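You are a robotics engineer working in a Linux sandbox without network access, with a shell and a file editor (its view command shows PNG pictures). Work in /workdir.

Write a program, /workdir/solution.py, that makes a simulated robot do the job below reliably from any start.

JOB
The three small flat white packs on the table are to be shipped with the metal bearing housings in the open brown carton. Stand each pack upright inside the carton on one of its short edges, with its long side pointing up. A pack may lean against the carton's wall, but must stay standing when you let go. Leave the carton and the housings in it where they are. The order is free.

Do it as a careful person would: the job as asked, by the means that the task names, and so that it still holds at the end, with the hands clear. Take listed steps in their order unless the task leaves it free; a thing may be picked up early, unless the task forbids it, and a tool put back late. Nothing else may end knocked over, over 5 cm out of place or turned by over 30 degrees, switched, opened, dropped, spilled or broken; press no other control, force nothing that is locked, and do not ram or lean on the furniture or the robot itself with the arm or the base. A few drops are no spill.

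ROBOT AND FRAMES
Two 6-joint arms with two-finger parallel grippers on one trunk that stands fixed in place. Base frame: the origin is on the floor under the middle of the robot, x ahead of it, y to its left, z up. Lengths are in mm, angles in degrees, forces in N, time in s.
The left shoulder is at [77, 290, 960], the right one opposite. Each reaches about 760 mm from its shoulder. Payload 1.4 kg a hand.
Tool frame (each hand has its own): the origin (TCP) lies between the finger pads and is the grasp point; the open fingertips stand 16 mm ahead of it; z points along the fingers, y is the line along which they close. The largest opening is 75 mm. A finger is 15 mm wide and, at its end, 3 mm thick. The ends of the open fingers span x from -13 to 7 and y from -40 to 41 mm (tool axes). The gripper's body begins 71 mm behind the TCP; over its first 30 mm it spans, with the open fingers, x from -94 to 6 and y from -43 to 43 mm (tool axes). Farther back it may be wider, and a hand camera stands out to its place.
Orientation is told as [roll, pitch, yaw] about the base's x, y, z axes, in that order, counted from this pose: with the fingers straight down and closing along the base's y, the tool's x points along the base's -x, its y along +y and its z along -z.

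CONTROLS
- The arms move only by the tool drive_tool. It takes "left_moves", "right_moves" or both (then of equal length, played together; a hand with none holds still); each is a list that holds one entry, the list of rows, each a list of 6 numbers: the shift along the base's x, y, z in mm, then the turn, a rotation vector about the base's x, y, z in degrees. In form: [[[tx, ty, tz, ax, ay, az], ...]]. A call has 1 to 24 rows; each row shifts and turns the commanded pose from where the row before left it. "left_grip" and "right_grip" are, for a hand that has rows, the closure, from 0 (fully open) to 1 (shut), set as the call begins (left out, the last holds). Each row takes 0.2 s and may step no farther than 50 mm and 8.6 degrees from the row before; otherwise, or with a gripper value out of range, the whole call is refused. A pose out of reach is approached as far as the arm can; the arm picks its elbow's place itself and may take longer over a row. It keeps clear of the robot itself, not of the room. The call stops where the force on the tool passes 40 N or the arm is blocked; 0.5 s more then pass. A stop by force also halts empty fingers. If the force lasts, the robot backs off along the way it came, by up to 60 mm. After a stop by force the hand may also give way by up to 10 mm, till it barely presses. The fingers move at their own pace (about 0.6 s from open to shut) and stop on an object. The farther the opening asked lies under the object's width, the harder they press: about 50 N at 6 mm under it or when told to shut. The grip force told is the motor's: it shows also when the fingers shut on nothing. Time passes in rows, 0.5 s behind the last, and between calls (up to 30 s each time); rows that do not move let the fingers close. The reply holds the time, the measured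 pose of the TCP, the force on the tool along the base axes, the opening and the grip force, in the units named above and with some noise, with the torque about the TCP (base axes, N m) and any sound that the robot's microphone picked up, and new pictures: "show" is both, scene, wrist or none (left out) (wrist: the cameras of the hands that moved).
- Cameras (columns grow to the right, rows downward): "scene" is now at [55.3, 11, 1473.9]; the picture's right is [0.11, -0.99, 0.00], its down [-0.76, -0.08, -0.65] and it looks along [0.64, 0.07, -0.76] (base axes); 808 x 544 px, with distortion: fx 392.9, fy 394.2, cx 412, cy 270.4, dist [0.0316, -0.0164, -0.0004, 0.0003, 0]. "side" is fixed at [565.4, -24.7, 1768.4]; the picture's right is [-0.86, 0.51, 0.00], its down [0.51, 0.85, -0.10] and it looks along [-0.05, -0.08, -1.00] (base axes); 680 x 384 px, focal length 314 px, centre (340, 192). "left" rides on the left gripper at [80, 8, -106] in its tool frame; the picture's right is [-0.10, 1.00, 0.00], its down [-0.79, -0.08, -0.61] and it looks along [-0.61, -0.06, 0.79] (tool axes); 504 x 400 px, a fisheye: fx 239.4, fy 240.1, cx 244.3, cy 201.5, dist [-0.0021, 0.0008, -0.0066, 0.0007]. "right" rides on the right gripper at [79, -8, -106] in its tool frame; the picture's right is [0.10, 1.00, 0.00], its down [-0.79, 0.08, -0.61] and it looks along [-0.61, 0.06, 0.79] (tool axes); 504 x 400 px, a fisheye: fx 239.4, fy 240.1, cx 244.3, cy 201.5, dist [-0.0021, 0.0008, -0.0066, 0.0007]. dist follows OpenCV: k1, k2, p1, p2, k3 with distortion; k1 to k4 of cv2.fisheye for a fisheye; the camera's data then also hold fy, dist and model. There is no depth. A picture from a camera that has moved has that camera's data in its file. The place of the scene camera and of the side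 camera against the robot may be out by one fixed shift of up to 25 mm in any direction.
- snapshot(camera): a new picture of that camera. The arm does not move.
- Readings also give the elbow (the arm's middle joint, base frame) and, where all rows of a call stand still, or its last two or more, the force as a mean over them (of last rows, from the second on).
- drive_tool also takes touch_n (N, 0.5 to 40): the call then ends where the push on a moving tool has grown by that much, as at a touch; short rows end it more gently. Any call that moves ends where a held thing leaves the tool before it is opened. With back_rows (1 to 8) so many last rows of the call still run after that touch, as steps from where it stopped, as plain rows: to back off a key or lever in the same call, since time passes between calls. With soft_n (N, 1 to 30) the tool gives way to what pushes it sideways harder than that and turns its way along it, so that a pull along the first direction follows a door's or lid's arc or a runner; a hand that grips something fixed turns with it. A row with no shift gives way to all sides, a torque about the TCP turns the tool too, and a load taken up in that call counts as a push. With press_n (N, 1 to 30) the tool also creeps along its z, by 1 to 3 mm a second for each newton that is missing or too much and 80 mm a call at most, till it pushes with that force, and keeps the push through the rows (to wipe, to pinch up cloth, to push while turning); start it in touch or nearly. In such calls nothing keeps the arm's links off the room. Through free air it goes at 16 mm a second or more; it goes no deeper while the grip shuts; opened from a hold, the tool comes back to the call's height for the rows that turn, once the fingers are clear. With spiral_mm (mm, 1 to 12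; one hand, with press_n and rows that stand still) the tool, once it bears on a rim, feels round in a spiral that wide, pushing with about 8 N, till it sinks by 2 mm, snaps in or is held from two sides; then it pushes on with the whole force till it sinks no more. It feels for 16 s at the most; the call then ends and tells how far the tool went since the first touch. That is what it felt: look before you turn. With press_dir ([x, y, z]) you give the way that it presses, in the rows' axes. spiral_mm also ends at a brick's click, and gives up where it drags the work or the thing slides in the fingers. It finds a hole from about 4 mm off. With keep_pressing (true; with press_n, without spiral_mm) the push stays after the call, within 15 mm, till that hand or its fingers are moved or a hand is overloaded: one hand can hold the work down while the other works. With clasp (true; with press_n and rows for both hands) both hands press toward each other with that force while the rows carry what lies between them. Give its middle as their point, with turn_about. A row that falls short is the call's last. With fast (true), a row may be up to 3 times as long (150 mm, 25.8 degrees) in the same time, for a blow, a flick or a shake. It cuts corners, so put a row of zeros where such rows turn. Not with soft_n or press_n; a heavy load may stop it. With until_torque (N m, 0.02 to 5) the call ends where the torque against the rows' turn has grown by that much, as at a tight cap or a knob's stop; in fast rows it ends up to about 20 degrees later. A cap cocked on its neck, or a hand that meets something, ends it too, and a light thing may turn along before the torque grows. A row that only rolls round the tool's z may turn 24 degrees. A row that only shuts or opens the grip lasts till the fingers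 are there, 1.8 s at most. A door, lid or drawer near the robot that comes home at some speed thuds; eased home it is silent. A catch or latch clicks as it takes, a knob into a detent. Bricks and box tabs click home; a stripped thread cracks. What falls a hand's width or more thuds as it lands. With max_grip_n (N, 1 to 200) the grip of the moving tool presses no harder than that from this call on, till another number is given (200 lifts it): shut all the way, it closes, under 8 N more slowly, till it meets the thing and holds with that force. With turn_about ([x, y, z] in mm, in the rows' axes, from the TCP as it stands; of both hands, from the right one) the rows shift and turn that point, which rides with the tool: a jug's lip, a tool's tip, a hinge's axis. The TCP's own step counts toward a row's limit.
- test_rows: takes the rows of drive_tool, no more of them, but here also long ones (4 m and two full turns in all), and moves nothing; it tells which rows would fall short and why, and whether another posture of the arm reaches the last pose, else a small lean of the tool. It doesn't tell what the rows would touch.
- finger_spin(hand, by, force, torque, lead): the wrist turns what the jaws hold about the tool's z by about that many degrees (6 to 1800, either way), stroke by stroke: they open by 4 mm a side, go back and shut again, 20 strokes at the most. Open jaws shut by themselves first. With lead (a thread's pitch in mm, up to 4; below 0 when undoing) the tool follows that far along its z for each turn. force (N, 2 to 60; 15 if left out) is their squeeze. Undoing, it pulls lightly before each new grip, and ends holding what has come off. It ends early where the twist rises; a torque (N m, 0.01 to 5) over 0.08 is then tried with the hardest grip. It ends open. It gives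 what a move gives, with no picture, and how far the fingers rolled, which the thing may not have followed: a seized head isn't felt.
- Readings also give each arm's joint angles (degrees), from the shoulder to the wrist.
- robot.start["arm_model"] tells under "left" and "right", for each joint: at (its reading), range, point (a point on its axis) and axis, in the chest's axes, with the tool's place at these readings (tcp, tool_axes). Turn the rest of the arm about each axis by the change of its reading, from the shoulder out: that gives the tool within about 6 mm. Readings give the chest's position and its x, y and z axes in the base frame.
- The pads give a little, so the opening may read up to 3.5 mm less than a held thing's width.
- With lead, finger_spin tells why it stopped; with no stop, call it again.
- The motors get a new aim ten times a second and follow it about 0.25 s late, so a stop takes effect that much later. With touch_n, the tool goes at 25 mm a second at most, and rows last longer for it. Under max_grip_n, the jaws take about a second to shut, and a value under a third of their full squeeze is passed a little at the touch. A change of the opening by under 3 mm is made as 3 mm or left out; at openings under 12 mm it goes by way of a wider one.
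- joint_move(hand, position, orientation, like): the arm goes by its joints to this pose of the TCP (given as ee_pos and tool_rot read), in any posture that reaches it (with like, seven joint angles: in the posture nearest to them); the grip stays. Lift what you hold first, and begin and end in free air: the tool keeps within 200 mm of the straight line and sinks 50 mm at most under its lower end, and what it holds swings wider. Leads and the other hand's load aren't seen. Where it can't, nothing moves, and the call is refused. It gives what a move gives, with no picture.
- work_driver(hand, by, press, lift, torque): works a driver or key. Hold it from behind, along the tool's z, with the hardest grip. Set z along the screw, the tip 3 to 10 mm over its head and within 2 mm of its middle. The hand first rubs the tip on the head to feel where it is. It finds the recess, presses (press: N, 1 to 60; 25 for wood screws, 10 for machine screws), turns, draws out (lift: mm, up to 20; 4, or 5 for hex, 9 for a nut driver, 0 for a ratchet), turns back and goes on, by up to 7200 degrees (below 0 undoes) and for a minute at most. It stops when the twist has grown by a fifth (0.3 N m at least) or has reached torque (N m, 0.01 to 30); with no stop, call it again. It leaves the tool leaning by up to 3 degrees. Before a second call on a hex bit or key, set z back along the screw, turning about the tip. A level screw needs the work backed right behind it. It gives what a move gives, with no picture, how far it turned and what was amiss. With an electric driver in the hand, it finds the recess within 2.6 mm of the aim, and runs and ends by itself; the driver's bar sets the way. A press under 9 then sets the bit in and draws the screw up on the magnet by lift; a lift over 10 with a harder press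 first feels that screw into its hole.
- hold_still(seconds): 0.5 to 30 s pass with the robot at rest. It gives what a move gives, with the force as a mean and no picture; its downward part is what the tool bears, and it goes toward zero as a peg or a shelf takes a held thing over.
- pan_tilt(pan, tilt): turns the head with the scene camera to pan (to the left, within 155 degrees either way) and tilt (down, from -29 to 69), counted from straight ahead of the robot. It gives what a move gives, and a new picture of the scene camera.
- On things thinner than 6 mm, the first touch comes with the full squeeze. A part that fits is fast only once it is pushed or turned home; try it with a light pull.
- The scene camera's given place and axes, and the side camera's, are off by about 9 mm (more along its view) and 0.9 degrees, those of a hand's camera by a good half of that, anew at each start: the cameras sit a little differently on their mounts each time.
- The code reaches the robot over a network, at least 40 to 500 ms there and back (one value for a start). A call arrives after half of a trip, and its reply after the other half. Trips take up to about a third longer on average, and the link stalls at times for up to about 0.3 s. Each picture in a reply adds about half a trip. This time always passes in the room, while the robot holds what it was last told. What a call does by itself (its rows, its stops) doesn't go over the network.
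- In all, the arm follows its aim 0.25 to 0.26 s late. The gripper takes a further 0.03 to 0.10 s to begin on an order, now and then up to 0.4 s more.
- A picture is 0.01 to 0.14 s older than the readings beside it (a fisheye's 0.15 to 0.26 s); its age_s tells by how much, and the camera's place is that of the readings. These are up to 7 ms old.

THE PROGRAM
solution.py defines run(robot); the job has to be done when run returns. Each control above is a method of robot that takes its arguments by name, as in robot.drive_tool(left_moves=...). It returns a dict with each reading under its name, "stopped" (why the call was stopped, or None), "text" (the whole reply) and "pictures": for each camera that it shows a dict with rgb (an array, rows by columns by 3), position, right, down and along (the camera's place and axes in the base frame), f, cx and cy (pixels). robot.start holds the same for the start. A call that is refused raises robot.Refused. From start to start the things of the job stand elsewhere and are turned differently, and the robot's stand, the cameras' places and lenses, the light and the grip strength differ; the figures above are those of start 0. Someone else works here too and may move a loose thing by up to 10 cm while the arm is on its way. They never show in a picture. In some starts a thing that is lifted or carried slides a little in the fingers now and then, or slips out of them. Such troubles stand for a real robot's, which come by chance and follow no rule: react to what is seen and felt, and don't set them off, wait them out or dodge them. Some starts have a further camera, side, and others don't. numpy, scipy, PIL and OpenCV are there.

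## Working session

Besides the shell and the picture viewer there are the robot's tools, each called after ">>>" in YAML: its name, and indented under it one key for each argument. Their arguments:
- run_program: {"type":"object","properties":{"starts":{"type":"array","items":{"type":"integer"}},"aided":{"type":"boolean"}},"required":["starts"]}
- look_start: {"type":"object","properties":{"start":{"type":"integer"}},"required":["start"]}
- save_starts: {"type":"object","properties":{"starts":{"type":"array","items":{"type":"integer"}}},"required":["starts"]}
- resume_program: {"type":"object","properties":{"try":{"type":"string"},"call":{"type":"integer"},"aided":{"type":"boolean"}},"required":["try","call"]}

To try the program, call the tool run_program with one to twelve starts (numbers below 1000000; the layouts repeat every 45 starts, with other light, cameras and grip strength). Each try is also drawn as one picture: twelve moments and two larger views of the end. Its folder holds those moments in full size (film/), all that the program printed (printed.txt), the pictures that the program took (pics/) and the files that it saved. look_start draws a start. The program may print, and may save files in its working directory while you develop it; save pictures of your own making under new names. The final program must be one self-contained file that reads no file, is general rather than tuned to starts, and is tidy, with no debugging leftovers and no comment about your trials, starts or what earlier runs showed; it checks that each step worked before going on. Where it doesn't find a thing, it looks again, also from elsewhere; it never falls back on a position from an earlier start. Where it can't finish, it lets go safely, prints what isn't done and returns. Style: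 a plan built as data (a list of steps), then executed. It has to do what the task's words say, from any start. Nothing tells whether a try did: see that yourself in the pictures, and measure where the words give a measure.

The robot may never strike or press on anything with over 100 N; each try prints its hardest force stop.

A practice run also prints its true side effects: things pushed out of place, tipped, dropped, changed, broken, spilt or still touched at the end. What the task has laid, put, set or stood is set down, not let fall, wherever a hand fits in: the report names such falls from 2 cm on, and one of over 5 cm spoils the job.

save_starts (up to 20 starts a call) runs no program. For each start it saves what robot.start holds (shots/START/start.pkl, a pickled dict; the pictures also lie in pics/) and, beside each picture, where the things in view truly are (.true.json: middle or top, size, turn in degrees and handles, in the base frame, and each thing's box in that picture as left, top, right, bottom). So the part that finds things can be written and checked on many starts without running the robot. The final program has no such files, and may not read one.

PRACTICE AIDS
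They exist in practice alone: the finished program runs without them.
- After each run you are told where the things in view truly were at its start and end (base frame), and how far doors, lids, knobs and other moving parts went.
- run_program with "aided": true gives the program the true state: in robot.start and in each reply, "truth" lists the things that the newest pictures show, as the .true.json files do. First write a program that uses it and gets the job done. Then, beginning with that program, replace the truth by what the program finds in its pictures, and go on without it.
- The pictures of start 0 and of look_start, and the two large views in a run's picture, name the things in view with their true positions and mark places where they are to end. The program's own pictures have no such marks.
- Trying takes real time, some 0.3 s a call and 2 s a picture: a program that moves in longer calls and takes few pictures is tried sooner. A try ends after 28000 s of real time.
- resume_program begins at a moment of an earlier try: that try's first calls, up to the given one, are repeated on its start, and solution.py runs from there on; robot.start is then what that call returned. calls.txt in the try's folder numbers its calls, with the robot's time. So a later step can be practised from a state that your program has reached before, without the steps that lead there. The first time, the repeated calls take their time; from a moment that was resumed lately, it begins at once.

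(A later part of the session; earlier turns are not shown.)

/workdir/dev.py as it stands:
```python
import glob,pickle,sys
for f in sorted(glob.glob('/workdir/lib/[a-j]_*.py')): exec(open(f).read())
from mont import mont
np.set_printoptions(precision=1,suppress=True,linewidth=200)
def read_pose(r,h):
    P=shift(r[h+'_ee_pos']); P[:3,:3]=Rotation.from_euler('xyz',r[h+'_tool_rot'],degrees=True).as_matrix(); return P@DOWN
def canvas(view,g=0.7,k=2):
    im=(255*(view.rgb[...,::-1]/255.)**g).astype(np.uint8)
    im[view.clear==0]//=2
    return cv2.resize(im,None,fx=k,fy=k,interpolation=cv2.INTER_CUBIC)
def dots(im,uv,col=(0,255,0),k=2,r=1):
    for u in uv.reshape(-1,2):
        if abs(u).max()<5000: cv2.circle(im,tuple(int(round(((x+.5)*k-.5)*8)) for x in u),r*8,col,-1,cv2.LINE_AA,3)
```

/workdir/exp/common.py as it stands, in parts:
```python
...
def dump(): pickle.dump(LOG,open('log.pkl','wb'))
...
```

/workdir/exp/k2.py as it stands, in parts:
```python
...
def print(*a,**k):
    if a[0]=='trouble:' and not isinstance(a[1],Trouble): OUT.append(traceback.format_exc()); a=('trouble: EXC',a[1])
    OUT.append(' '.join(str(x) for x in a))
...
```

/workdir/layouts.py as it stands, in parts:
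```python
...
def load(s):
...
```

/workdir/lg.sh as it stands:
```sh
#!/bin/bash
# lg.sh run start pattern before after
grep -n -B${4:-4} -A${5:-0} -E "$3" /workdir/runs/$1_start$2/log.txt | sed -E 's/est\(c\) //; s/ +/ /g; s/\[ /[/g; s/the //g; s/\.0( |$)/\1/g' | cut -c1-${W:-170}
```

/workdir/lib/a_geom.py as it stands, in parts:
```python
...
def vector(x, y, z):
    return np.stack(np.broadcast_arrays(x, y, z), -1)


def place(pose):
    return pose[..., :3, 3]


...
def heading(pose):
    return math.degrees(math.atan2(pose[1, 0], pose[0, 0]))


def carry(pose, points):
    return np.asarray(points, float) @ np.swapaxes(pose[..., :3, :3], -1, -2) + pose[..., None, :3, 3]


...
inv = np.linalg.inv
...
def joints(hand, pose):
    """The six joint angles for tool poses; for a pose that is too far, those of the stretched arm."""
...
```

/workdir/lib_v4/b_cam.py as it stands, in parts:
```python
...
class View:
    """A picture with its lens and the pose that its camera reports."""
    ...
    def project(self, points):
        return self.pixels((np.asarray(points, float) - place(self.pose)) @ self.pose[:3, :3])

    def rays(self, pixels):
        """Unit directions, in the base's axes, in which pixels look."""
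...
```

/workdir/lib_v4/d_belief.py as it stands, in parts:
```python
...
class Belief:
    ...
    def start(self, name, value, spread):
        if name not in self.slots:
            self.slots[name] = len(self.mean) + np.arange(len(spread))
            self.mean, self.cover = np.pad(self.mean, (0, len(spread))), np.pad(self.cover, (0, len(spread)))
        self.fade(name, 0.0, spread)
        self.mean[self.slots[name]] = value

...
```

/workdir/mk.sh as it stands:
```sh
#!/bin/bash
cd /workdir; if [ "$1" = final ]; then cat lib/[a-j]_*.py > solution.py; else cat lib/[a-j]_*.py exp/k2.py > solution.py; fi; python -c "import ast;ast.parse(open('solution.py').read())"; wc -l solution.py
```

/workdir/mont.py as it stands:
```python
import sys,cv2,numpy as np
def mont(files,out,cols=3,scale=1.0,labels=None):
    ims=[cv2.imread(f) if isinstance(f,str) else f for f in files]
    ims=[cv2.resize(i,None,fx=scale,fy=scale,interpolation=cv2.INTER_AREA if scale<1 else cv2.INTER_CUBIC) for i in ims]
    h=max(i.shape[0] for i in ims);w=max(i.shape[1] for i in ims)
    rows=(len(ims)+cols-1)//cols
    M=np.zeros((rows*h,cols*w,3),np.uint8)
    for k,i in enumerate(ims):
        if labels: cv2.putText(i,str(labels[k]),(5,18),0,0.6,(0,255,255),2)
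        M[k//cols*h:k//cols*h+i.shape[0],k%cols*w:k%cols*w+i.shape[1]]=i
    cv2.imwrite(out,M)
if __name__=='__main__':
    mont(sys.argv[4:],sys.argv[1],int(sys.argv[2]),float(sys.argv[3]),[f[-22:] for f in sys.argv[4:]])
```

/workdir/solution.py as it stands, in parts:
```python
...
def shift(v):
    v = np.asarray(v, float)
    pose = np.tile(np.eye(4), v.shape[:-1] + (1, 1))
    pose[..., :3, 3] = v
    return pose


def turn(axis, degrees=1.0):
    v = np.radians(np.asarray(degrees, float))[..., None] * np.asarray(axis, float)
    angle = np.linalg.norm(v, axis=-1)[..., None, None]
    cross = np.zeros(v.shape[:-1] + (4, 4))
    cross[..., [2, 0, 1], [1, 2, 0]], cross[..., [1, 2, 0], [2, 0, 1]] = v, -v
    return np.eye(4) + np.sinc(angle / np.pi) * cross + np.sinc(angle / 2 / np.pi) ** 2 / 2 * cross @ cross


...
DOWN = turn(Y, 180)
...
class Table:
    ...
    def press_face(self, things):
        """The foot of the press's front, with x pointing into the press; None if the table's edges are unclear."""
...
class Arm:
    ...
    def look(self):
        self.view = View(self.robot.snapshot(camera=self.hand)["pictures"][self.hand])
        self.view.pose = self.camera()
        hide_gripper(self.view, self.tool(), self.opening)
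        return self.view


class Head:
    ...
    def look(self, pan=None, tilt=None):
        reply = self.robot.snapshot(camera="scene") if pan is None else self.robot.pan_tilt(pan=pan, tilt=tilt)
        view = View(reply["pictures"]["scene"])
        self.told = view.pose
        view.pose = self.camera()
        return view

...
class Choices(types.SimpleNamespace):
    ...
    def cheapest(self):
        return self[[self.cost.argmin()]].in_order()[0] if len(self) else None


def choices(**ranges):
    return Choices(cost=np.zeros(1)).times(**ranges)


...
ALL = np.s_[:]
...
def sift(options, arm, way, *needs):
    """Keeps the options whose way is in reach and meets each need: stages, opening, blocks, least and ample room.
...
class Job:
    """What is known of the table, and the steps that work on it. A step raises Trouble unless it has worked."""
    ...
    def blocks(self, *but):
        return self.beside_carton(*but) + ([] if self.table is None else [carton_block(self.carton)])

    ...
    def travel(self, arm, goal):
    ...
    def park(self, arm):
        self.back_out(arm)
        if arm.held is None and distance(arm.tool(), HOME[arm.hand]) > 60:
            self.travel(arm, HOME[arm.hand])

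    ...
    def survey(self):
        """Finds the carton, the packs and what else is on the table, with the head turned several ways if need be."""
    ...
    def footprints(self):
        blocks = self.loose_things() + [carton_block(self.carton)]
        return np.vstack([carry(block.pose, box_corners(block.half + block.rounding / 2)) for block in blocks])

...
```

>>> run_program:
  starts: [136,137,138,139,140,142,143,144]
  aided: true

```text
start 136: the program ran to its end; ended at 98 s after 60 calls; force stops 0; side effects: none; picture: runs/032_start136/film.png
truly, at the start (base frame, mm): blister pack middle [596.0, -176.0, 758.0], turned -68.0 degrees; housing carton top [520.0, -7.0, 753.0], turned 22.0 degrees; blister pack middle [643.0, 200.0, 758.0], turned -90.0 degrees; blister pack middle [549.0, 280.0, 758.0], turned 169.0 degrees; bearing in the bearing housing middle [451.0, -5.0, 776.0], slid to 0.0 (shut 0.0, open 7.0); bearing housing middle [451.0, -5.0, 763.0], turned 22.0 degrees; bearing in the bearing housing middle [506.0, 17.0, 776.0], slid to 0.0 (shut 0.0, open 7.0); open carton middle [520.0, -7.0, 806.0], turned 22.0 degrees; bearing housing middle [506.0, 17.0, 763.0], turned 22.0 degrees; bearing in the bearing housing middle [466.0, -56.0, 776.0], slid to 0.0 (shut 0.0, open 7.0); roll of hazard tape middle [448.0, 375.0, 774.0], turned -90.0 degrees; bearing housing middle [466.0, -56.0, 763.0], turned 20.0 degrees; bearing in the bearing housing middle [568.0, 45.0, 776.0], slid to 0.0 (shut 0.0, open 7.0); bearing in the bearing housing middle [533.0, -31.0, 776.0], slid to 0.0 (shut 0.0, open 7.0); bearing housing middle [568.0, 45.0, 763.0], turned 21.0 degrees; bearing housing middle [533.0, -31.0,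 763.0], turned 22.0 degrees
truly, at the end (base frame, mm): blister pack middle [596.0, -176.0, 758.0], turned -68.0 degrees; housing carton top [520.0, -7.0, 753.0], turned 22.0 degrees; blister pack middle [643.0, 200.0, 758.0], turned -90.0 degrees; blister pack middle [549.0, 280.0, 758.0], turned 169.0 degrees; roll of hazard tape middle [448.0, 375.0, 774.0], turned -90.0 degrees
truly, parts that move: bearing in the bearing housing slides from 0 (shut) to 7 (open) mm: 0 at the start, 0 to 0 on the way, 0 at the end; servo press left start button slides from 0 (shut) to 5 (open) mm: -0 at the start, -0 to -0 on the way, -0 at the end
done []

start 137: the program ran to its end; ended at 236 s after 146 calls; force stops 0; side effects: none; picture: runs/032_start137/film.png
truly, at the start (base frame, mm): blister pack middle [508.0, -241.0, 758.0], turned 80.0 degrees; housing carton top [484.0, -72.0, 753.0], turned 162.0 degrees; blister pack middle [597.0, 124.0, 758.0], turned 39.0 degrees; blister pack middle [452.0, 163.0, 758.0], turned -130.0 degrees; bearing in the bearing housing middle [433.0, -26.0, 776.0], slid to 0.0 (shut 0.0, open 7.0); bearing housing middle [433.0, -26.0, 763.0], turned 163.0 degrees; bearing in the bearing housing middle [414.0, -81.0, 776.0], slid to 0.0 (shut 0.0, open 7.0); bearing housing middle [414.0, -81.0, 763.0], turned 161.0 degrees; bearing in the bearing housing middle [490.0, -45.0, 776.0], slid to 0.0 (shut 0.0, open 7.0); open carton middle [484.0, -72.0, 806.0], turned 162.0 degrees; bearing housing middle [490.0, -45.0, 763.0], turned 162.0 degrees; roll of hazard tape middle [448.0, 325.0, 774.0], turned -90.0 degrees; bearing in the bearing housing middle [479.0, -99.0, 776.0], slid to 0.0 (shut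 0.0, open 7.0); bearing housing middle [479.0, -99.0, 763.0], turned 162.0 degrees; bearing in the bearing housing middle [557.0, -70.0, 776.0], slid to 0.0 (shut 0.0, open 7.0); bearing housing middle [557.0, -70.0, 763.0], turned 160.0 degrees
truly, at the end (base frame, mm): blister pack middle [508.0, -241.0, 758.0], turned 80.0 degrees; housing carton top [484.0, -72.0, 753.0], turned 162.0 degrees; blister pack middle [356.0, 158.0, 785.0], turned 143.0 degrees; blister pack middle [420.0, -75.0, 805.0], turned 167.0 degrees; roll of hazard tape middle [448.0, 325.0, 774.0], turned -90.0 degrees
truly, parts that move: bearing in the bearing housing slides from 0 (shut) to 7 (open) mm: 0 at the start, 0 to 0 on the way, 0 at the end; servo press left start button slides from 0 (shut) to 5 (open) mm: -0 at the start, -0 to -0 on the way, -0 at the end
done ['[-60. -23.  55.] 90']

start 138: the program ran to its end; ended at 306 s after 152 calls; force stops 0; side effects: none; picture: runs/032_start138/film.png
truly, at the start (base frame, mm): blister pack middle [337.0, -198.0, 758.0], turned -23.0 degrees; housing carton top [528.0, 6.0, 753.0], turned -16.0 degrees; blister pack middle [566.0, 240.0, 758.0], turned -100.0 degrees; blister pack middle [466.0, 299.0, 758.0], turned -62.0 degrees; roll of hazard tape middle [355.0, 431.0, 774.0], turned -90.0 degrees; bearing in the bearing housing middle [455.0, 0.0, 776.0], slid to 0.0 (shut 0.0, open 7.0); bearing housing middle [455.0, 0.0, 763.0], turned -18.0 degrees; bearing in the bearing housing middle [474.0, 49.0, 776.0], slid to 0.0 (shut 0.0, open 7.0); bearing housing middle [474.0, 49.0, 763.0], turned -16.0 degrees; open carton middle [528.0, 6.0, 806.0], turned -16.0 degrees; bearing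 in the bearing housing middle [523.0, -21.0, 776.0], slid to 0.0 (shut 0.0, open 7.0); bearing housing middle [523.0, -21.0, 763.0], turned -16.0 degrees; bearing in the bearing housing middle [532.0, 33.0, 776.0], slid to 0.0 (shut 0.0, open 7.0); bearing housing middle [532.0, 33.0, 763.0], turned -15.0 degrees; bearing in the bearing housing middle [581.0, -38.0, 776.0], slid to 0.0 (shut 0.0, open 7.0); bearing housing middle [581.0, -38.0, 763.0], turned -14.0 degrees
truly, at the end (base frame, mm): blister pack middle [517.0, 18.0, 787.0], turned 168.0 degrees; housing carton top [528.0, 6.0, 753.0], turned -16.0 degrees; blister pack middle [457.0, 58.0, 785.0], turned -106.0 degrees; blister pack middle [382.0, 319.0, 758.0], turned -62.0 degrees; roll of hazard tape middle [355.0, 431.0, 774.0], turned -90.0 degrees
truly, parts that move: bearing in the bearing housing slides from 0 (shut) to 7 (open) mm: 0 at the start, 0 to 0 on the way, 0 at the end
done ['[-14.   9.  37.] 170', '[-83.  30.  35.] 153']

start 139: the program ran to its end; ended at 128 s after 69 calls; force stops 0; side effects: blister is still touched; picture: runs/032_start139/film.png
truly, at the start (base frame, mm): blister pack middle [393.0, -197.0, 758.0], turned -58.0 degrees; housing carton top [356.0, 41.0, 753.0], turned -101.0 degrees; blister pack middle [586.0, 157.0, 758.0], turned -131.0 degrees; blister pack middle [469.0, 251.0, 758.0], turned -157.0 degrees; bearing in the bearing housing middle [345.0, 113.0, 776.0], slid to 0.0 (shut 0.0, open 7.0); bearing housing middle [345.0, 113.0, 763.0], turned -103.0 degrees; open carton middle [356.0, 41.0, 806.0], turned -101.0 degrees; bearing in the bearing housing middle [395.0, 98.0, 776.0], slid to 0.0 (shut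 0.0, open 7.0); bearing in the bearing housing middle [329.0, 43.0, 776.0], slid to 0.0 (shut 0.0, open 7.0); bearing housing middle [395.0, 98.0, 763.0], turned -101.0 degrees; bearing housing middle [329.0, 43.0, 763.0], turned -101.0 degrees; bearing in the bearing housing middle [384.0, 39.0, 776.0], slid to 0.0 (shut 0.0, open 7.0); bearing housing middle [384.0, 39.0, 763.0], turned -101.0 degrees; bearing in the bearing housing middle [316.0, -16.0, 776.0], slid to 0.0 (shut 0.0, open 7.0); bearing housing middle [316.0, -16.0, 763.0], turned -100.0 degrees; bearing in the bearing housing middle [374.0, -28.0, 776.0], slid to 0.0 (shut 0.0, open 7.0)
truly, at the end (base frame, mm): blister pack middle [393.0, -197.0, 758.0], turned -58.0 degrees; housing carton top [356.0, 41.0, 753.0], turned -101.0 degrees; blister pack middle [380.0, 180.0, 913.0], turned 78.0 degrees; blister pack middle [469.0, 251.0, 758.0], turned -157.0 degrees; bearing in the bearing housing middle [345.0, 113.0, 776.0], slid to 0.0 (shut 0.0, open 7.0); bearing in the bearing housing middle [395.0, 98.0, 776.0], slid to 0.0 (shut 0.0, open 7.0); bearing housing middle [345.0, 113.0, 763.0], turned -104.0 degrees; bearing housing middle [395.0, 98.0, 763.0], turned -101.0 degrees; open carton middle [356.0, 41.0, 806.0], turned -101.0 degrees; bearing in the bearing housing middle [384.0, 39.0, 776.0], slid to 0.0 (shut 0.0, open 7.0); bearing in the bearing housing middle [329.0, 43.0, 776.0], slid to 0.0 (shut 0.0, open 7.0); bearing housing middle [384.0, 39.0, 763.0], turned -101.0 degrees; bearing housing middle [329.0, 43.0, 763.0], turned -101.0 degrees; roll of hazard tape middle [371.0, 375.0, 774.0], turned -90.0 degrees; bearing in the bearing housing middle [316.0, -16.0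, 776.0], slid to 0.0 (shut 0.0, open 7.0); bearing in the bearing housing middle [374.0, -28.0, 776.0], slid to 0.0 (shut 0.0, open 7.0)
truly, parts that move: bearing in the bearing housing slides from 0 (shut) to 7 (open) mm: 0 at the start, 0 to 0 on the way, 0 at the end
done []

start 140: the program ran to its end; ended at 137 s after 77 calls; force stops 0; side effects: blister is still touched; picture: runs/032_start140/film.png
truly, at the start (base frame, mm): blister pack middle [505.0, -201.0, 758.0], turned -140.0 degrees; housing carton top [453.0, 16.0, 753.0], turned 119.0 degrees; blister pack middle [583.0, 312.0, 758.0], turned 73.0 degrees; blister pack middle [437.0, 231.0, 758.0], turned 89.0 degrees; bearing in the bearing housing middle [395.0, 57.0, 776.0], slid to 0.0 (shut 0.0, open 7.0); bearing housing middle [395.0, 57.0, 763.0], turned 118.0 degrees; bearing in the bearing housing middle [447.0, 85.0, 776.0], slid to 0.0 (shut 0.0, open 7.0); bearing housing middle [447.0, 85.0, 763.0], turned 120.0 degrees; open carton middle [453.0, 16.0, 806.0], turned 119.0 degrees; bearing in the bearing housing middle [431.0, 0.0, 776.0], slid to 0.0 (shut 0.0, open 7.0); bearing in the bearing housing middle [475.0, 31.0, 776.0], slid to 0.0 (shut 0.0, open 7.0); bearing housing middle [431.0, 0.0, 763.0], turned 119.0 degrees; bearing housing middle [475.0, 31.0, 763.0], turned 119.0 degrees; roll of hazard tape middle [444.0, 375.0, 774.0], turned -90.0 degrees; bearing in the bearing housing middle [460.0, -53.0, 776.0], slid to 0.0 (shut 0.0, open 7.0); bearing housing middle [460.0, -53.0, 763.0], turned 119.0 degrees
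truly, at the end (base frame, mm): blister pack middle [505.0, -201.0, 758.0], turned -140.0 degrees; housing carton top [453.0, 16.0, 753.0], turned 119.0 degrees; blister pack middle [405.0, 159.0, 910.0], turned -63.0 degrees; blister pack middle [437.0, 231.0, 758.0], turned 89.0 degrees; bearing in the bearing housing middle [447.0, 85.0, 776.0], slid to 0.0 (shut 0.0, open 7.0); bearing in the bearing housing middle [395.0, 57.0, 776.0], slid to 0.0 (shut 0.0, open 7.0); bearing housing middle [447.0, 85.0, 763.0], turned 120.0 degrees; bearing housing middle [395.0, 57.0, 763.0], turned 118.0 degrees; open carton middle [453.0, 16.0, 806.0], turned 119.0 degrees; bearing in the bearing housing middle [475.0, 31.0, 776.0], slid to 0.0 (shut 0.0, open 7.0); bearing in the bearing housing middle [431.0, 0.0, 776.0], slid to 0.0 (shut 0.0, open 7.0); bearing housing middle [475.0, 31.0, 763.0], turned 119.0 degrees; bearing housing middle [431.0, 0.0, 763.0], turned 119.0 degrees; bearing in the bearing housing middle [508.0, -32.0, 776.0], slid to 0.0 (shut 0.0, open 7.0); bearing in the bearing housing middle [460.0, -53.0, 776.0], slid to 0.0 (shut 0.0, open 7.0); roll of hazard tape middle [444.0, 375.0, 774.0], turned -90.0 degrees
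truly, parts that move: bearing in the bearing housing slides from 0 (shut) to 7 (open) mm: 0 at the start, 0 to 0 on the way, 0 at the end
done []

start 142: the program ran to its end; ended at 222 s after 143 calls; force stops 0; side effects: blister is still touched; picture: runs/032_start142/film.png
truly, at the start (base frame, mm): blister pack middle [600.0, -212.0, 758.0], turned -3.0 degrees; housing carton top [623.0, 28.0, 753.0], turned -23.0 degrees; blister pack middle [650.0, 217.0, 758.0], turned 38.0 degrees; blister pack middle [535.0, 241.0, 758.0], turned 37.0 degrees; bearing in the bearing housing middle [550.0, 31.0, 776.0], slid to 0.0 (shut 0.0, open 7.0); bearing in the bearing housing middle [575.0, 77.0, 776.0], slid to 0.0 (shut 0.0, open 7.0); bearing housing middle [550.0, 31.0, 763.0], turned -25.0 degrees; bearing housing middle [575.0, 77.0, 763.0], turned -23.0 degrees; roll of hazard tape middle [492.0, 375.0, 774.0], turned -90.0 degrees; open carton middle [623.0, 28.0, 806.0], turned -23.0 degrees; bearing in the bearing housing middle [630.0, 55.0, 776.0], slid to 0.0 (shut 0.0, open 7.0); bearing housing middle [630.0, 55.0, 763.0], turned -22.0 degrees; bearing in the bearing housing middle [615.0, 2.0, 776.0], slid to 0.0 (shut 0.0, open 7.0); bearing housing middle [615.0, 2.0, 763.0], turned -23.0 degrees; bearing in the bearing housing middle [694.0, 32.0, 776.0], slid to 0.0 (shut 0.0, open 7.0); bearing in the bearing housing middle [671.0, -22.0, 776.0], slid to 0.0 (shut 0.0, open 7.0)
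truly, at the end (base frame, mm): blister pack middle [486.0, 85.0, 911.0], turned -23.0 degrees; housing carton top [623.0, 28.0, 753.0], turned -23.0 degrees; blister pack middle [597.0, 231.0, 758.0], turned 38.0 degrees; blister pack middle [547.0, 92.0, 797.0], turned -113.0 degrees; bearing in the bearing housing middle [550.0, 30.0, 776.0], slid to 0.0 (shut 0.0, open 7.0); bearing in the bearing housing middle [575.0, 77.0, 776.0], slid to 0.0 (shut 0.0, open 7.0); bearing housing middle [550.0, 30.0, 763.0], turned -23.0 degrees; bearing housing middle [575.0, 77.0, 763.0], turned -23.0 degrees; open carton middle [623.0, 28.0, 806.0], turned -23.0 degrees; bearing in the bearing housing middle [630.0, 55.0, 776.0], slid to 0.0 (shut 0.0, open 7.0); bearing in the bearing housing middle [615.0, 2.0, 776.0], slid to 0.0 (shut 0.0, open 7.0); bearing housing middle [630.0, 55.0, 763.0], turned -22.0 degrees; bearing housing middle [615.0, 2.0, 763.0], turned -23.0 degrees; bearing in the bearing housing middle [671.0, -22.0, 776.0], slid to 0.0 (shut 0.0, open 7.0); bearing in the bearing housing middle [694.0, 32.0, 776.0], slid to 0.0 (shut 0.0, open 7.0); bearing housing middle [671.0, -22.0, 763.0], turned -21.0 degrees
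truly, parts that move: bearing in the bearing housing slides from 0 (shut) to 7 (open) mm: 0 at the start, 0 to 0 on the way, 0 at the end; servo press left start button slides from 0 (shut) to 5 (open) mm: -0 at the start, -0 to -0 on the way, -0 at the end
trouble: CRASH
done ['[-95.  29.  47.] 77']

start 143: the program ran to its end; ended at 196 s after 115 calls; force stops 0; side effects: blister is still touched; picture: runs/032_start143/film.png
truly, at the start (base frame, mm): blister pack middle [473.0, -223.0, 758.0], turned -61.0 degrees; housing carton top [466.0, -30.0, 753.0], turned -18.0 degrees; blister pack middle [643.0, 218.0, 758.0], turned 25.0 degrees; blister pack middle [481.0, 139.0, 758.0], turned 178.0 degrees; bearing in the bearing housing middle [393.0, -32.0, 776.0], slid to 0.0 (shut 0.0, open 7.0); bearing in the bearing housing middle [460.0, -57.0, 776.0], slid to 0.0 (shut 0.0, open 7.0); bearing housing middle [393.0, -32.0, 763.0], turned -20.0 degrees; open carton middle [466.0, -30.0, 806.0], turned -18.0 degrees; bearing housing middle [460.0, -57.0, 763.0], turned -18.0 degrees; bearing in the bearing housing middle [414.0, 16.0, 776.0], slid to 0.0 (shut 0.0, open 7.0); bearing housing middle [414.0, 16.0, 763.0], turned -18.0 degrees; bearing in the bearing housing middle [517.0, -77.0, 776.0], slid to 0.0 (shut 0.0, open 7.0); bearing housing middle [517.0, -77.0, 763.0], turned -17.0 degrees; bearing in the bearing housing middle [471.0, -3.0, 776.0], slid to 0.0 (shut 0.0, open 7.0); bearing housing middle [471.0, -3.0, 763.0], turned -18.0 degrees; roll of hazard tape middle [485.0, 325.0, 774.0], turned -90.0 degrees
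truly, at the end (base frame, mm): blister pack middle [473.0, -223.0, 758.0], turned -61.0 degrees; housing carton top [466.0, -30.0, 753.0], turned -18.0 degrees; blister pack middle [488.0, 67.0, 920.0], turned -51.0 degrees; blister pack middle [482.0, 134.0, 758.0], turned 177.0 degrees; open carton middle [466.0, -30.0, 806.0], turned -18.0 degrees; bearing in the bearing housing middle [471.0, -3.0, 776.0], slid to 0.0 (shut 0.0, open 7.0); bearing in the bearing housing middle [414.0, 16.0, 776.0], slid to 0.0 (shut 0.0, open 7.0); bearing housing middle [471.0, -3.0, 763.0], turned -18.0 degrees; bearing in the bearing housing middle [536.0, -21.0, 776.0], slid to 0.0 (shut 0.0, open 7.0); bearing housing middle [414.0, 16.0, 763.0], turned -18.0 degrees; bearing housing middle [536.0, -21.0, 763.0], turned -19.0 degrees; bearing in the bearing housing middle [460.0, -57.0, 776.0], slid to 0.0 (shut 0.0, open 7.0); bearing in the bearing housing middle [393.0, -32.0, 776.0], slid to 0.0 (shut 0.0, open 7.0); bearing housing middle [460.0, -57.0, 763.0], turned -18.0 degrees; bearing in the bearing housing middle [517.0, -77.0, 776.0], slid to 0.0 (shut 0.0, open 7.0); bearing housing middle [393.0, -32.0, 763.0], turned -20.0 degrees
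truly, parts that move: bearing in the bearing housing slides from 0 (shut) to 7 (open) mm: 0 at the start, 0 to 0 on the way, 0 at the end
done []

start 144: the program ran to its end; ended at 316 s after 185 calls; force stops 0; side effects: none; picture: runs/032_start144/film.png
truly, at the start (base frame, mm): blister pack middle [434.0, -185.0, 758.0], turned -161.0 degrees; housing carton top [500.0, 22.0, 753.0], turned 101.0 degrees; blister pack middle [646.0, 175.0, 758.0], turned -66.0 degrees; blister pack middle [492.0, 270.0, 758.0], turned -177.0 degrees; bearing in the bearing housing middle [457.0, 78.0, 776.0], slid to 0.0 (shut 0.0, open 7.0); bearing housing middle [457.0, 78.0, 763.0], turned 100.0 degrees; roll of hazard tape middle [484.0, 375.0, 774.0], turned -90.0 degrees; bearing in the bearing housing middle [515.0, 89.0, 776.0], slid to 0.0 (shut 0.0, open 7.0); bearing housing middle [515.0, 89.0, 763.0], turned 103.0 degrees; open carton middle [500.0, 22.0, 806.0], turned 101.0 degrees; bearing in the bearing housing middle [474.0, 13.0, 776.0], slid to 0.0 (shut 0.0, open 7.0); bearing housing middle [474.0, 13.0, 763.0], turned 102.0 degrees; bearing in the bearing housing middle [526.0, 30.0, 776.0], slid to 0.0 (shut 0.0, open 7.0); bearing housing middle [526.0, 30.0, 763.0], turned 101.0 degrees; bearing in the bearing housing middle [486.0, -46.0, 776.0], slid to 0.0 (shut 0.0, open 7.0); bearing housing middle [486.0, -46.0, 763.0], turned 101.0 degrees
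truly, at the end (base frame, mm): blister pack middle [451.0, 24.0, 802.0], turned 101.0 degrees; housing carton top [500.0, 22.0, 753.0], turned 101.0 degrees; blister pack middle [517.0, 269.0, 775.0], turned -9.0 degrees; blister pack middle [478.0, 66.0, 797.0], turned -155.0 degrees; roll of hazard tape middle [484.0, 375.0, 774.0], turned -90.0 degrees
truly, parts that move: bearing in the bearing housing slides from 0 (shut) to 7 (open) mm: 0 at the start, 0 to 0 on the way, 0 at the end
done ['[-11. -48.  52.] 56', '[-47. -13.  47.] 152']
```

```bash
cd /workdir; for s in 136 137 138 139 140 142 143 144; do echo "== $s"; W=150 ./lg.sh 032 $s "Q trouble|Error" 3 0 | grep -v '^--'| head -9; grep "Q   lands" runs/032_start$s/log.txt | tr '\n' ' '; echo; done
```

```text
== 136
15- [6] carton 0.77 (14,) [528.1 -11.1 21.7]
16-#23 t32.8 grip pack with left hand left 0
17- [7] pack 1.00 [525.6 308.3 171.7] [115.6 297.8 8. ] true-est [18.8 -42.5 0. ] tilt 0
18:Q trouble left hand has no way to grip pack
26- plan_drag cost=17 move=[-300. 0. 0.] arm=left press=(cost=2.9 aside=0 tilt=34 roll=0 spot=0.0)
27- TEXT 35 left forearm leant on something, up to 45 N | stopped in row 16 (left hand): arm was blocked (forearm on somethi [620.0, 276.0, 885.2] [2.
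28- TEXT 36 left forearm leant on something, up to 10 N [619.1, 277.1, 885.0] [2.1, -29.0, 3.5] [-12.8, 0.9, -2.5]
29:Q trouble left hand was stopped: stopped in row 16 (left hand): arm was blocked (forearm on something outside); commanded pose is now measured one
38-#45 t78.1 draw pack nearer right 2
Q   lands [134. 255.   8.] 0 Q   lands [   7. -185.    8.] 0 Q   lands [   7. -185.    8.] 0 
== 137
17- [7] pack 0.96 [512.9 -244.7 80. ] [76.3 -158.6 8. ] true-est [-1.2 5.3 0. ] tilt 0
18- [8] pack 1.00 [513. -247. 79.9] [77.3 -160.1 8. ] true-est [-2.3 6.8 0. ] tilt 0
19- [9] pack 0.00 [511.1 -258.5 167.4] [79. -171.7 8. ] true-est [-4. 18.3 0. ] tilt 0
20:Q trouble right hand does not see pack where it was
Q   lands [  75. -153.    8.] 0 Q   lands [-60. -23.  55.] 90 Q   lands [-193.  179.   35.] 90 
== 138
15-#24 t44 grip pack with left hand left 2
16- [7] pack 1.00 [461.8 299.5 117.1] [-145.2 261.1 8. ] true-est [4.9 3.5 0. ] tilt 0
17- [8] pack 0.00 [461.8 299.5 117.1] [-145.2 261.1 8. ] true-est [-81.4 -0.5 0. ] tilt 0
18:Q trouble left hand does not see pack where it was
Q   lands [-227.  261.    8.] 0 Q   lands [-17.  11.  37.] 169 Q   lands [-83.  30.  35.] 153 
== 139
26- plan_pivot cost=1.3 wall=2 along=0 tip=0 tilt=8 extra=0
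27- [14] carton 0.90 [353.1 44.3 78.7] swing -10 pinch [-21.3 -3. 3. ] [140.9 -1. 164.5] true-est [1.9 0.2 -4.5] tilt 87 (was -5; 0.90)
28- [15] carton 0.89 [353. 44.5 78.8] swing -4 pinch [-22. -3. 3.] [136.8 2.6 167.2] true-est [4.2 0.4 -4.2] tilt 87 (was -13; 0.87)
29:Q trouble left hand cannot turn pack between its pads

== 140
30- plan_pivot cost=1 wall=0 along=24 tip=0 tilt=8 extra=0
31- [16] carton 0.85 [447.5 23. -62.1] swing -6 pinch [-32.7 1. 3. ] [-138.5 24. 164.3] true-est [-7.6 3.3 5.7] tilt 81 (was -6; 0.96)
32- [17] carton 0.84 [447.6 23.3 -62. ] swing -9 pinch [-43.3 0. 4.5] [-142.3 24.5 158.3] true-est [-6.1 2.9 1.7] tilt 81 (was -13; 0.89)
33:Q trouble left hand cannot turn pack between its pads

== 142
33-#84 t134 draw pack nearer left 0
34- plan_drag cost=8.3 move=[-10.4 38.6 0. ] arm=left press=(cost=2.7 aside=0 tilt=19 roll=105 spot=0.0)
35- [19] pack 0.98 [601.8 222.1 36.8] [-101. 172. 8.] true-est [-2.2 4.8 0. ] tilt 0
36:Q trouble pack has been moved
65- File "solution.py", line 1904, in packs
66- def packs(o): return on_table(o.x,o.y,o.yaw,3+(25*np.sin(np.radians(tip))+35*np.cos(np.radians(tip))))@turn(X,tip)@turn(Y,90)
67- ^^^
68:AttributeError: 'NoneType' object has no attribute 'x'
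Q   lands [-95.  29.  47.] 77 Q   lands [-103.  177.    8.] 0 
== 143
18- [8] pack 1.00 [480. 133.4 177.5] [-40.5 161.9 8. ] true-est [2.5 3.5 0. ] tilt 0
19- [9] pack 1.00 [479.6 133.4 177.5] [-40.8 161.7 8. ] true-est [2.8 3.6 0. ] tilt 0
20- TEXT 46 stopped in row 3 (right hand): held thing left tool; commanded pose is now measured one [442.2, 154.5, 817.0] [-4.2, -46.5, 2.7] [-4.3, -8
21:Q trouble pack slipped out of fingers
38- plan_pivot cost=1.6 wall=3 along=0 tip=12 tilt=8 extra=0
39- [21] carton 0.89 [465. -32.8 -19.1] swing -2 pinch [-26. 1. 3.] [-10.5 96.2 163.4] true-est [1.8 5.1 1.6] tilt 83 (was -2; 0.89)
40- [22] carton 0.81 [465.1 -32.8 -19.1] swing -3 pinch [-26.7 0. 3. ] [-10.3 94.2 168.8] true-est [1.3 4.8 1.2] tilt 83 (was -13; 0.89)
41:Q trouble left hand cannot turn pack between its pads
Q   lands [-35. 161.   8.] 0 
== 144
Q   lands [-14. -42.  54.] 74 Q   lands [-45. -14.  47.] 152 Q   lands [-239.   64.   25.] 90 
```

```bash
cd /workdir && grep -n "TEXT 3[56]" runs/032_start136/log.txt | cut -c1-260; grep -nE "^3[3-6]\b" runs/032_start136/calls.txt | cut -c1-200; ls runs/032_start136/film | tr '\n' ' '; python - <<'E'
from dev import *
import glob
f=sorted(glob.glob('runs/032_start136/film/*'))
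ims=[cv2.imread(x) for x in (f[0],f[6],f[7])]
P=sorted(glob.glob('runs/032_start140/pics/*left.png'))[-3:]
ims=[cv2.resize(i,(600,404)) for i in ims]+[cv2.resize(cv2.imread(p)[130:330,100:400],(600,404),interpolation=cv2.INTER_CUBIC) for p in P]
mont(ims,'v/a.png',3,0.75,['136']*3+['140']*3)
E
```

```text
27:    TEXT 35 the left forearm leant on something, up to 45 N | stopped in row 16 (left hand): the arm was blocked (forearm on somethi [620.0, 276.0, 885.2] [2.1, -29.1, 3.7] [10.1, -0.5, 3.3]
28:    TEXT 36 the left forearm leant on something, up to 10 N [619.1, 277.1, 885.0] [2.1, -29.0, 3.5] [-12.8, 0.9, -2.5]
33:33 61.5 s drive_tool
34:34 61.5 s snapshot
35:35 65.7 s drive_tool
36:36 66.5 s joint_move
00_0s.png 01_10s.png 02_16s.png 03_28s.png 04_51s.png 05_59s.png 06_70s.png 07_76s.png 08_85s.png 09_97s.png 10_97s.png 11_98s.png 
```

View /workdir/v/a.png

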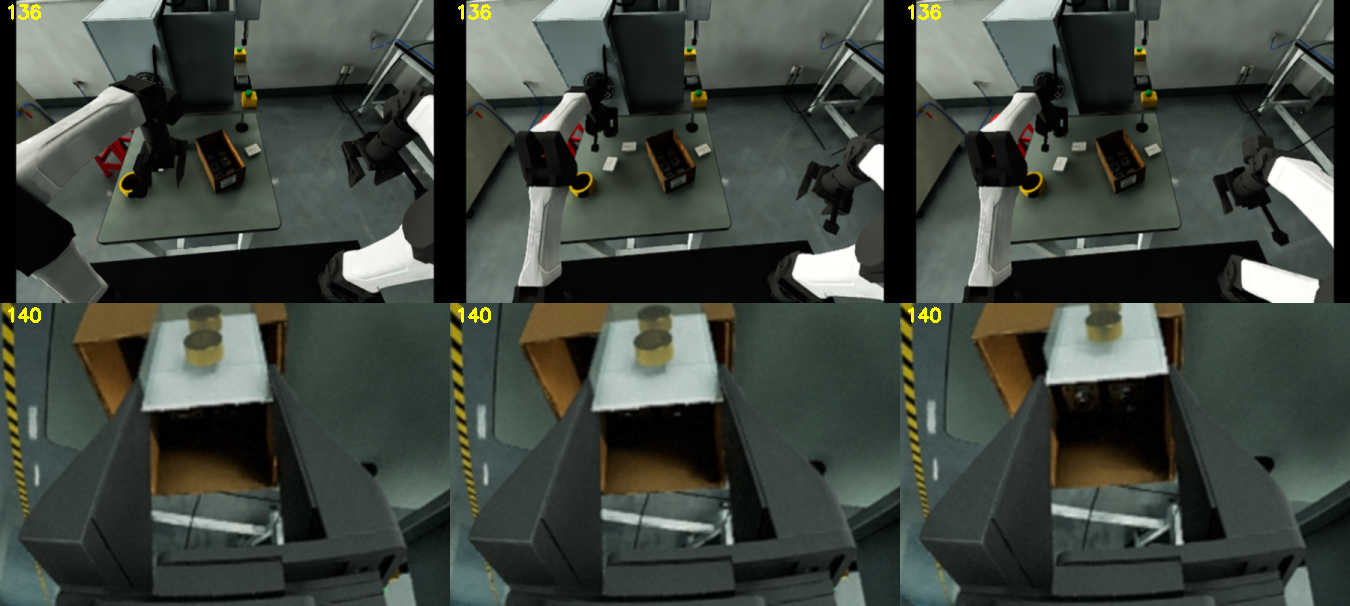

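```bash
cd /workdir && sed -n 22,29p runs/032_start136/log.txt | cut -c1-200; ls runs/032_start136/pics | tr '\n' ' ' | cut -c1-900; python - <<'E'
from dev import *
import glob
f=sorted(glob.glob('runs/032_start136/film/*'))
a=cv2.imread(f[6]); b=cv2.imread('shots/1/pics/'+[p for p in sorted(__import__('os').listdir('shots/1/pics')) if 'left.png' in p][0])
S=[p for p in glob.glob('runs/032_start136/pics/*side.png')+glob.glob('shots/1/pics/*side.png')+glob.glob('shots/46/pics/*side.png')]; print(S)
ims=[cv2.resize((255*(a[:330,60:500]/255.)**0.7).astype(np.uint8),(660,495),interpolation=cv2.INTER_CUBIC)]+[cv2.resize(cv2.imread(s),(660,495)) for s in S[:1]]
mont(ims,'v/a.png',2,1,['a','b'])
E
```

```text
  [9] carton 0.64  [512.   24.5  24.1]
  [10] carton 0.87  [509.9  22.9  23.9]
Q   lands [134. 255.   8.] 0
#34 t61.5 draw the pack nearer right 1
   plan_drag cost=17.0 move=[-300.    0.    0.] arm=left press=(cost=2.9 aside=0.0 tilt=34.0 roll=0.0 spot=0.0)
    TEXT 35 the left forearm leant on something, up to 45 N | stopped in row 16 (left hand): the arm was blocked (forearm on somethi [620.0, 276.0, 885.2] [2.1, -29.1, 3.7] [10.1, -0.5, 3.3]
    TEXT 36 the left forearm leant on something, up to 10 N [619.1, 277.1, 885.0] [2.1, -29.0, 3.5] [-12.8, 0.9, -2.5]
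Q trouble the left hand was stopped: stopped in row 16 (left hand): the arm was blocked (forearm on something outside); the commanded pose is now the measured one
000_left.json 000_left.png 000_right.json 000_right.png 000_scene.json 000_scene.png 000_side.json 000_side.png 002_scene.json 002_scene.png 004_left.json 004_left.png 006_left.json 006_left.png 009_left.json 009_left.png 011_left.json 011_left.png 014_left.json 014_left.png 018_right.json 018_right.png 020_right.json 020_right.png 023_right.json 023_right.png 025_right.json 025_right.png 027_scene.json 027_scene.png 030_left.json 030_left.png 031_left.json 031_left.png 033_left.json 033_left.png 035_left.json 035_left.png 038_left.json 038_left.png 040_scene.json 040_scene.png 043_right.json 043_right.png 046_right.json 046_right.png 048_right.json 048_right.png 051_right.json 051_right.png 053_scene.json 053_scene.png 057_right.json 057_right.png 058_right.json 058_right.png 061_right.json 061_right.png 064_right.json 064_right.png 067_right.json 067_right.png 070_scene.json 070_scene.
['runs/032_start136/pics/000_side.png', 'shots/1/pics/000_side.png', 'shots/46/pics/000_side.png']
```

View /workdir/v/a.png

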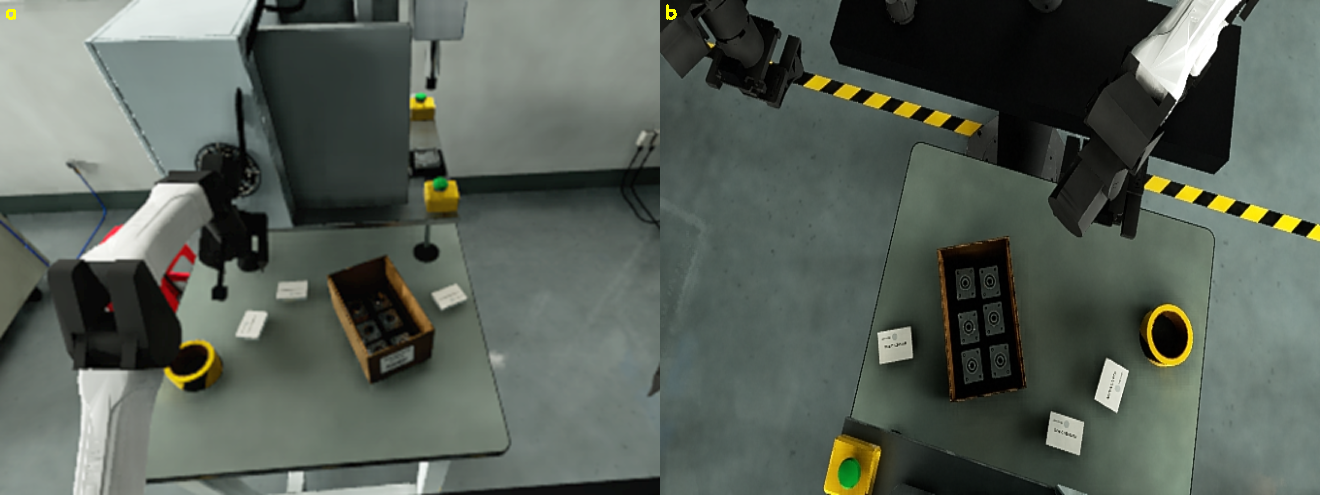

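```bash
cd /workdir && cat > exp/press.py <<'E'

def _run(robot):
    job=Job(robot); job.survey(); face=job.table.press_face(job.footprints()); D=dict(face=face,pics=[])
    for pan,tilt in ((0,25),(25,20)): 
        v=job.head.look(pan,tilt); D['pics'].append((robot.shot['pictures']['scene'],v.pose))
    for hand,spots in (('right',((430,-120,1050,-75,40),(470,-60,1100,-70,65),(330,-250,1000,-80,25))),('left',((400,560,1000,-75,-35),(450,620,1080,-70,-55)))):
        arm=job.arms[hand]
        for x,y,z,p,w in spots:
            o=choices(dp=range(0,41,10),dw=range(-40,41,10),roll=range(-60,61,20)); o.cost=o.dp/10+abs(o.dw)/10+abs(o.roll)/40
            T=lambda o:shift([x,y,z])@turn(Z,w+o.dw)@turn(Y,p+25+o.dp)@turn(Z,o.roll)@DOWN
            o=sift(o,arm,[T(o)],(ALL,75,job.blocks(),60,60)).cheapest()
            if o:
                job.travel(arm,T(o)); v=arm.look(); D['pics'].append((robot.shot['pictures'][hand],v.pose))
        job.park(arm)
    pickle.dump(D,open('press.pkl','wb'))
E
./mk.sh && cat exp/press.py >> solution.py
```

```text
1897 solution.py
```

>>> run_program:
  starts: [136]

```text
start 136: the program ran to its end; ended at 23 s after 16 calls; force stops 0; side effects: none; picture: runs/033_start136/film.png
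truly, at the start (base frame, mm): blister pack middle [596.0, -176.0, 758.0], turned -68.0 degrees; housing carton top [520.0, -7.0, 753.0], turned 22.0 degrees; blister pack middle [643.0, 200.0, 758.0], turned -90.0 degrees; blister pack middle [549.0, 280.0, 758.0], turned 169.0 degrees; bearing in the bearing housing middle [451.0, -5.0, 776.0], slid to 0.0 (shut 0.0, open 7.0); bearing housing middle [451.0, -5.0, 763.0], turned 22.0 degrees; bearing in the bearing housing middle [506.0, 17.0, 776.0], slid to 0.0 (shut 0.0, open 7.0); open carton middle [520.0, -7.0, 806.0], turned 22.0 degrees; bearing housing middle [506.0, 17.0, 763.0], turned 22.0 degrees; bearing in the bearing housing middle [466.0, -56.0, 776.0], slid to 0.0 (shut 0.0, open 7.0); roll of hazard tape middle [448.0, 375.0, 774.0], turned -90.0 degrees; bearing housing middle [466.0, -56.0, 763.0], turned 20.0 degrees; bearing in the bearing housing middle [568.0, 45.0, 776.0], slid to 0.0 (shut 0.0, open 7.0); bearing in the bearing housing middle [533.0, -31.0, 776.0], slid to 0.0 (shut 0.0, open 7.0); bearing housing middle [568.0, 45.0, 763.0], turned 21.0 degrees; bearing housing middle [533.0, -31.0, 763.0], turned 22.0 degrees
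truly, at the end (base frame, mm): blister pack middle [596.0, -176.0, 758.0], turned -68.0 degrees; housing carton top [520.0, -7.0, 753.0], turned 22.0 degrees; blister pack middle [643.0, 200.0, 758.0], turned -90.0 degrees; blister pack middle [549.0, 280.0, 758.0], turned 169.0 degrees; roll of hazard tape middle [448.0, 375.0, 774.0], turned -90.0 degrees
truly, parts that move: bearing in the bearing housing slides from 0 (shut) to 7 (open) mm: 0 at the start, 0 to 0 on the way, 0 at the end; servo press left start button slides from 0 (shut) to 5 (open) mm: -0 at the start, -0 to -0 on the way, -0 at the end
```

```bash
cd /workdir && cat > t54.py <<'E'
from dev import *
D=pickle.load(open('runs/033_start136/press.pkl','rb')); F=D['face']; print(place(F),heading(F),len(D['pics'])); ims=[]
for p,pose in D['pics']:
    v=View(p); v.pose=pose; v.clear[:]=1; im=canvas(v,0.6,1)
    dots(im,v.project(carry(F,vector(0,*np.mgrid[-300:501:100,0:701:100].reshape(2,-1)))),k=1,r=1)
    dots(im,v.project([[542,276,1116]]),(0,0,255),k=1,r=3)
    ims.append(im[:400,150:654] if not v.fisheye else im)
mont(ims[1:],'v/a.png',3,0.9,[str(i) for i in range(1,len(ims))])
E
python t54.py
```

```text
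[724.6 -71.2 750. ] -5.615509033203125 7
```

View /workdir/v/a.png

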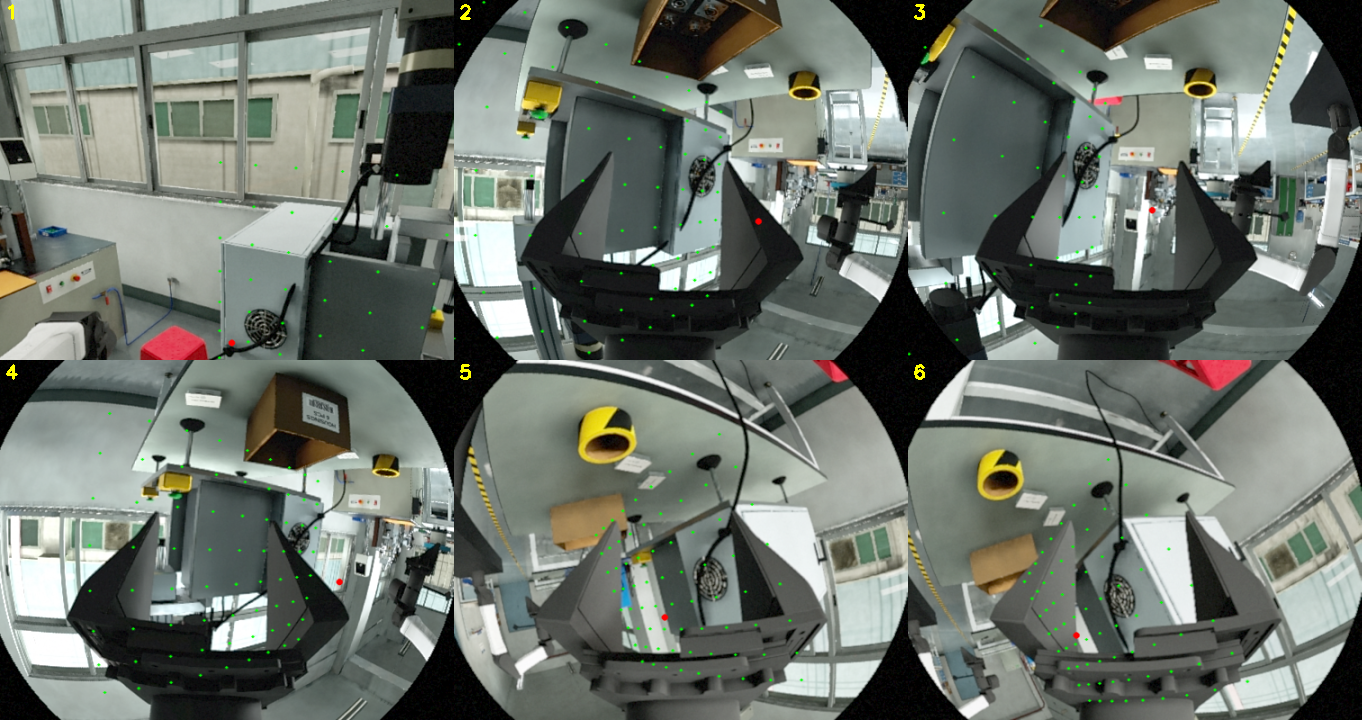

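```bash
cd /workdir && cat > t55.py <<'E'
from dev import *
D=pickle.load(open('runs/033_start136/press.pkl','rb')); F=D['face']; V=[]
for p,pose in D['pics']: v=View(p); v.pose=pose; V.append(v)
def px(i,u,w):
    c=(i-1)%3; r=(i-1)//3; q=np.array([u-454*c,w-360*r])/0.9
    return q+([150,0] if i==1 else 0)
def tri(obs):
    A=0;b=0
    for i,u,w in obs:
        d=V[i].rays(px(i,u,w)); M=np.eye(3)-np.outer(d,d); A=A+M; b=b+M@place(V[i].pose)
    p=np.linalg.solve(A,b); return p,carry(inv(F),[p])[0],[np.linalg.norm(V[i].project(p)-px(i,u,w)).round() for i,u,w in obs]
print('connector',*tri([(1,230,352),(2,722,147),(3,1110,138),(5,722,535),(6,1116,547)]))
print('exit',*tri([(1,292,285),(2,683,227),(3,1065,220),(5,702,625)]))
print('fan',*tri([(1,263,327),(2,703,176),(3,1086,165),(5,711,581),(6,1121,598)]))
print('leg',*tri([(2,707,90),(3,1096,77),(5,709,462),(6,1101,490)]))
T=shift([620,276,885]); T[:3,:3]=Rotation.from_euler('xyz',[2.1,-29.1,3.7],degrees=True).as_matrix(); T=T@DOWN; q=joints('left',T); print(q)
E
python t55.py; python - <<'E'
import json;print(open('/workdir/runs/032_start136/calls.txt').read()[:0])
import pickle;s=pickle.load(open('/workdir/shots/1/start.pkl','rb'));print(s['arm_model']['left'] if 0 else '', s['left_elbow'])
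E
grep -h "leant" runs/0[23]*/log.txt | cut -c1-200 | head; grep -l "leant" runs/*/log.txt
```

```text
connector [703.6 345.5 951.3] [-61.7 412.7 201.3] [np.float64(3.0), np.float64(14.0), np.float64(12.0), np.float64(21.0), np.float64(13.0)]
exit [ 708.3  200.1 1174.6] [-42.8 268.4 424.6] [np.float64(6.0), np.float64(11.0), np.float64(11.0), np.float64(15.0)]
fan [ 709.7  262.9 1052.5] [-47.6 331.1 302.5] [np.float64(1.0), np.float64(17.0), np.float64(16.0), np.float64(18.0), np.float64(15.0)]
leg [779.  323.6 745.4] [ 15.4 398.2  -4.6] [np.float64(13.0), np.float64(14.0), np.float64(19.0), np.float64(13.0)]
[ 3.6 53.2 50.9 47.2 95.6  6.4]

 [141.0, 284.7, 1217.0]
    TEXT 186 the right forearm leant on something, up to 41 N | hardest press of base, trunk or arm so far: 37 N | stops so far: 9, the hardest at 75 N | stopped in row 13 (right hand): the arm was bl
    TEXT 187 the right forearm leant on something, up to 10 N | hardest press of base, trunk or arm so far: 37 N | stops so far: 9, the hardest at 75 N
    TEXT 205 the right forearm leant on something, up to 46 N | hardest press of base, trunk or arm so far: 46 N | stops so far: 10, the hardest at 75 N | stopped in row 9 (right hand): the arm was bl
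    TEXT 206 the right forearm leant on something, up to 6 N | hardest press of base, trunk or arm so far: 46 N | stops so far: 10, the hardest at 75 N
    TEXT 225 the right forearm leant on something, up to 41 N | hardest press of base, trunk or arm so far: 46 N | stops so far: 11, the hardest at 75 N | stopped in row 10 (right hand): the arm was b
    TEXT 226 the right forearm leant on something, up to 5 N | hardest press of base, trunk or arm so far: 46 N | stops so far: 11, the hardest at 75 N
    TEXT 35 the left forearm leant on something, up to 45 N | stopped in row 16 (left hand): the arm was blocked (forearm on somethi [620.0, 276.0, 885.2] [2.1, -29.1, 3.7] [10.1, -0.5, 3.3]
    TEXT 36 the left forearm leant on something, up to 10 N [619.1, 277.1, 885.0] [2.1, -29.0, 3.5] [-12.8, 0.9, -2.5]
runs/022_start68/log.txt
runs/032_start136/log.txt
```

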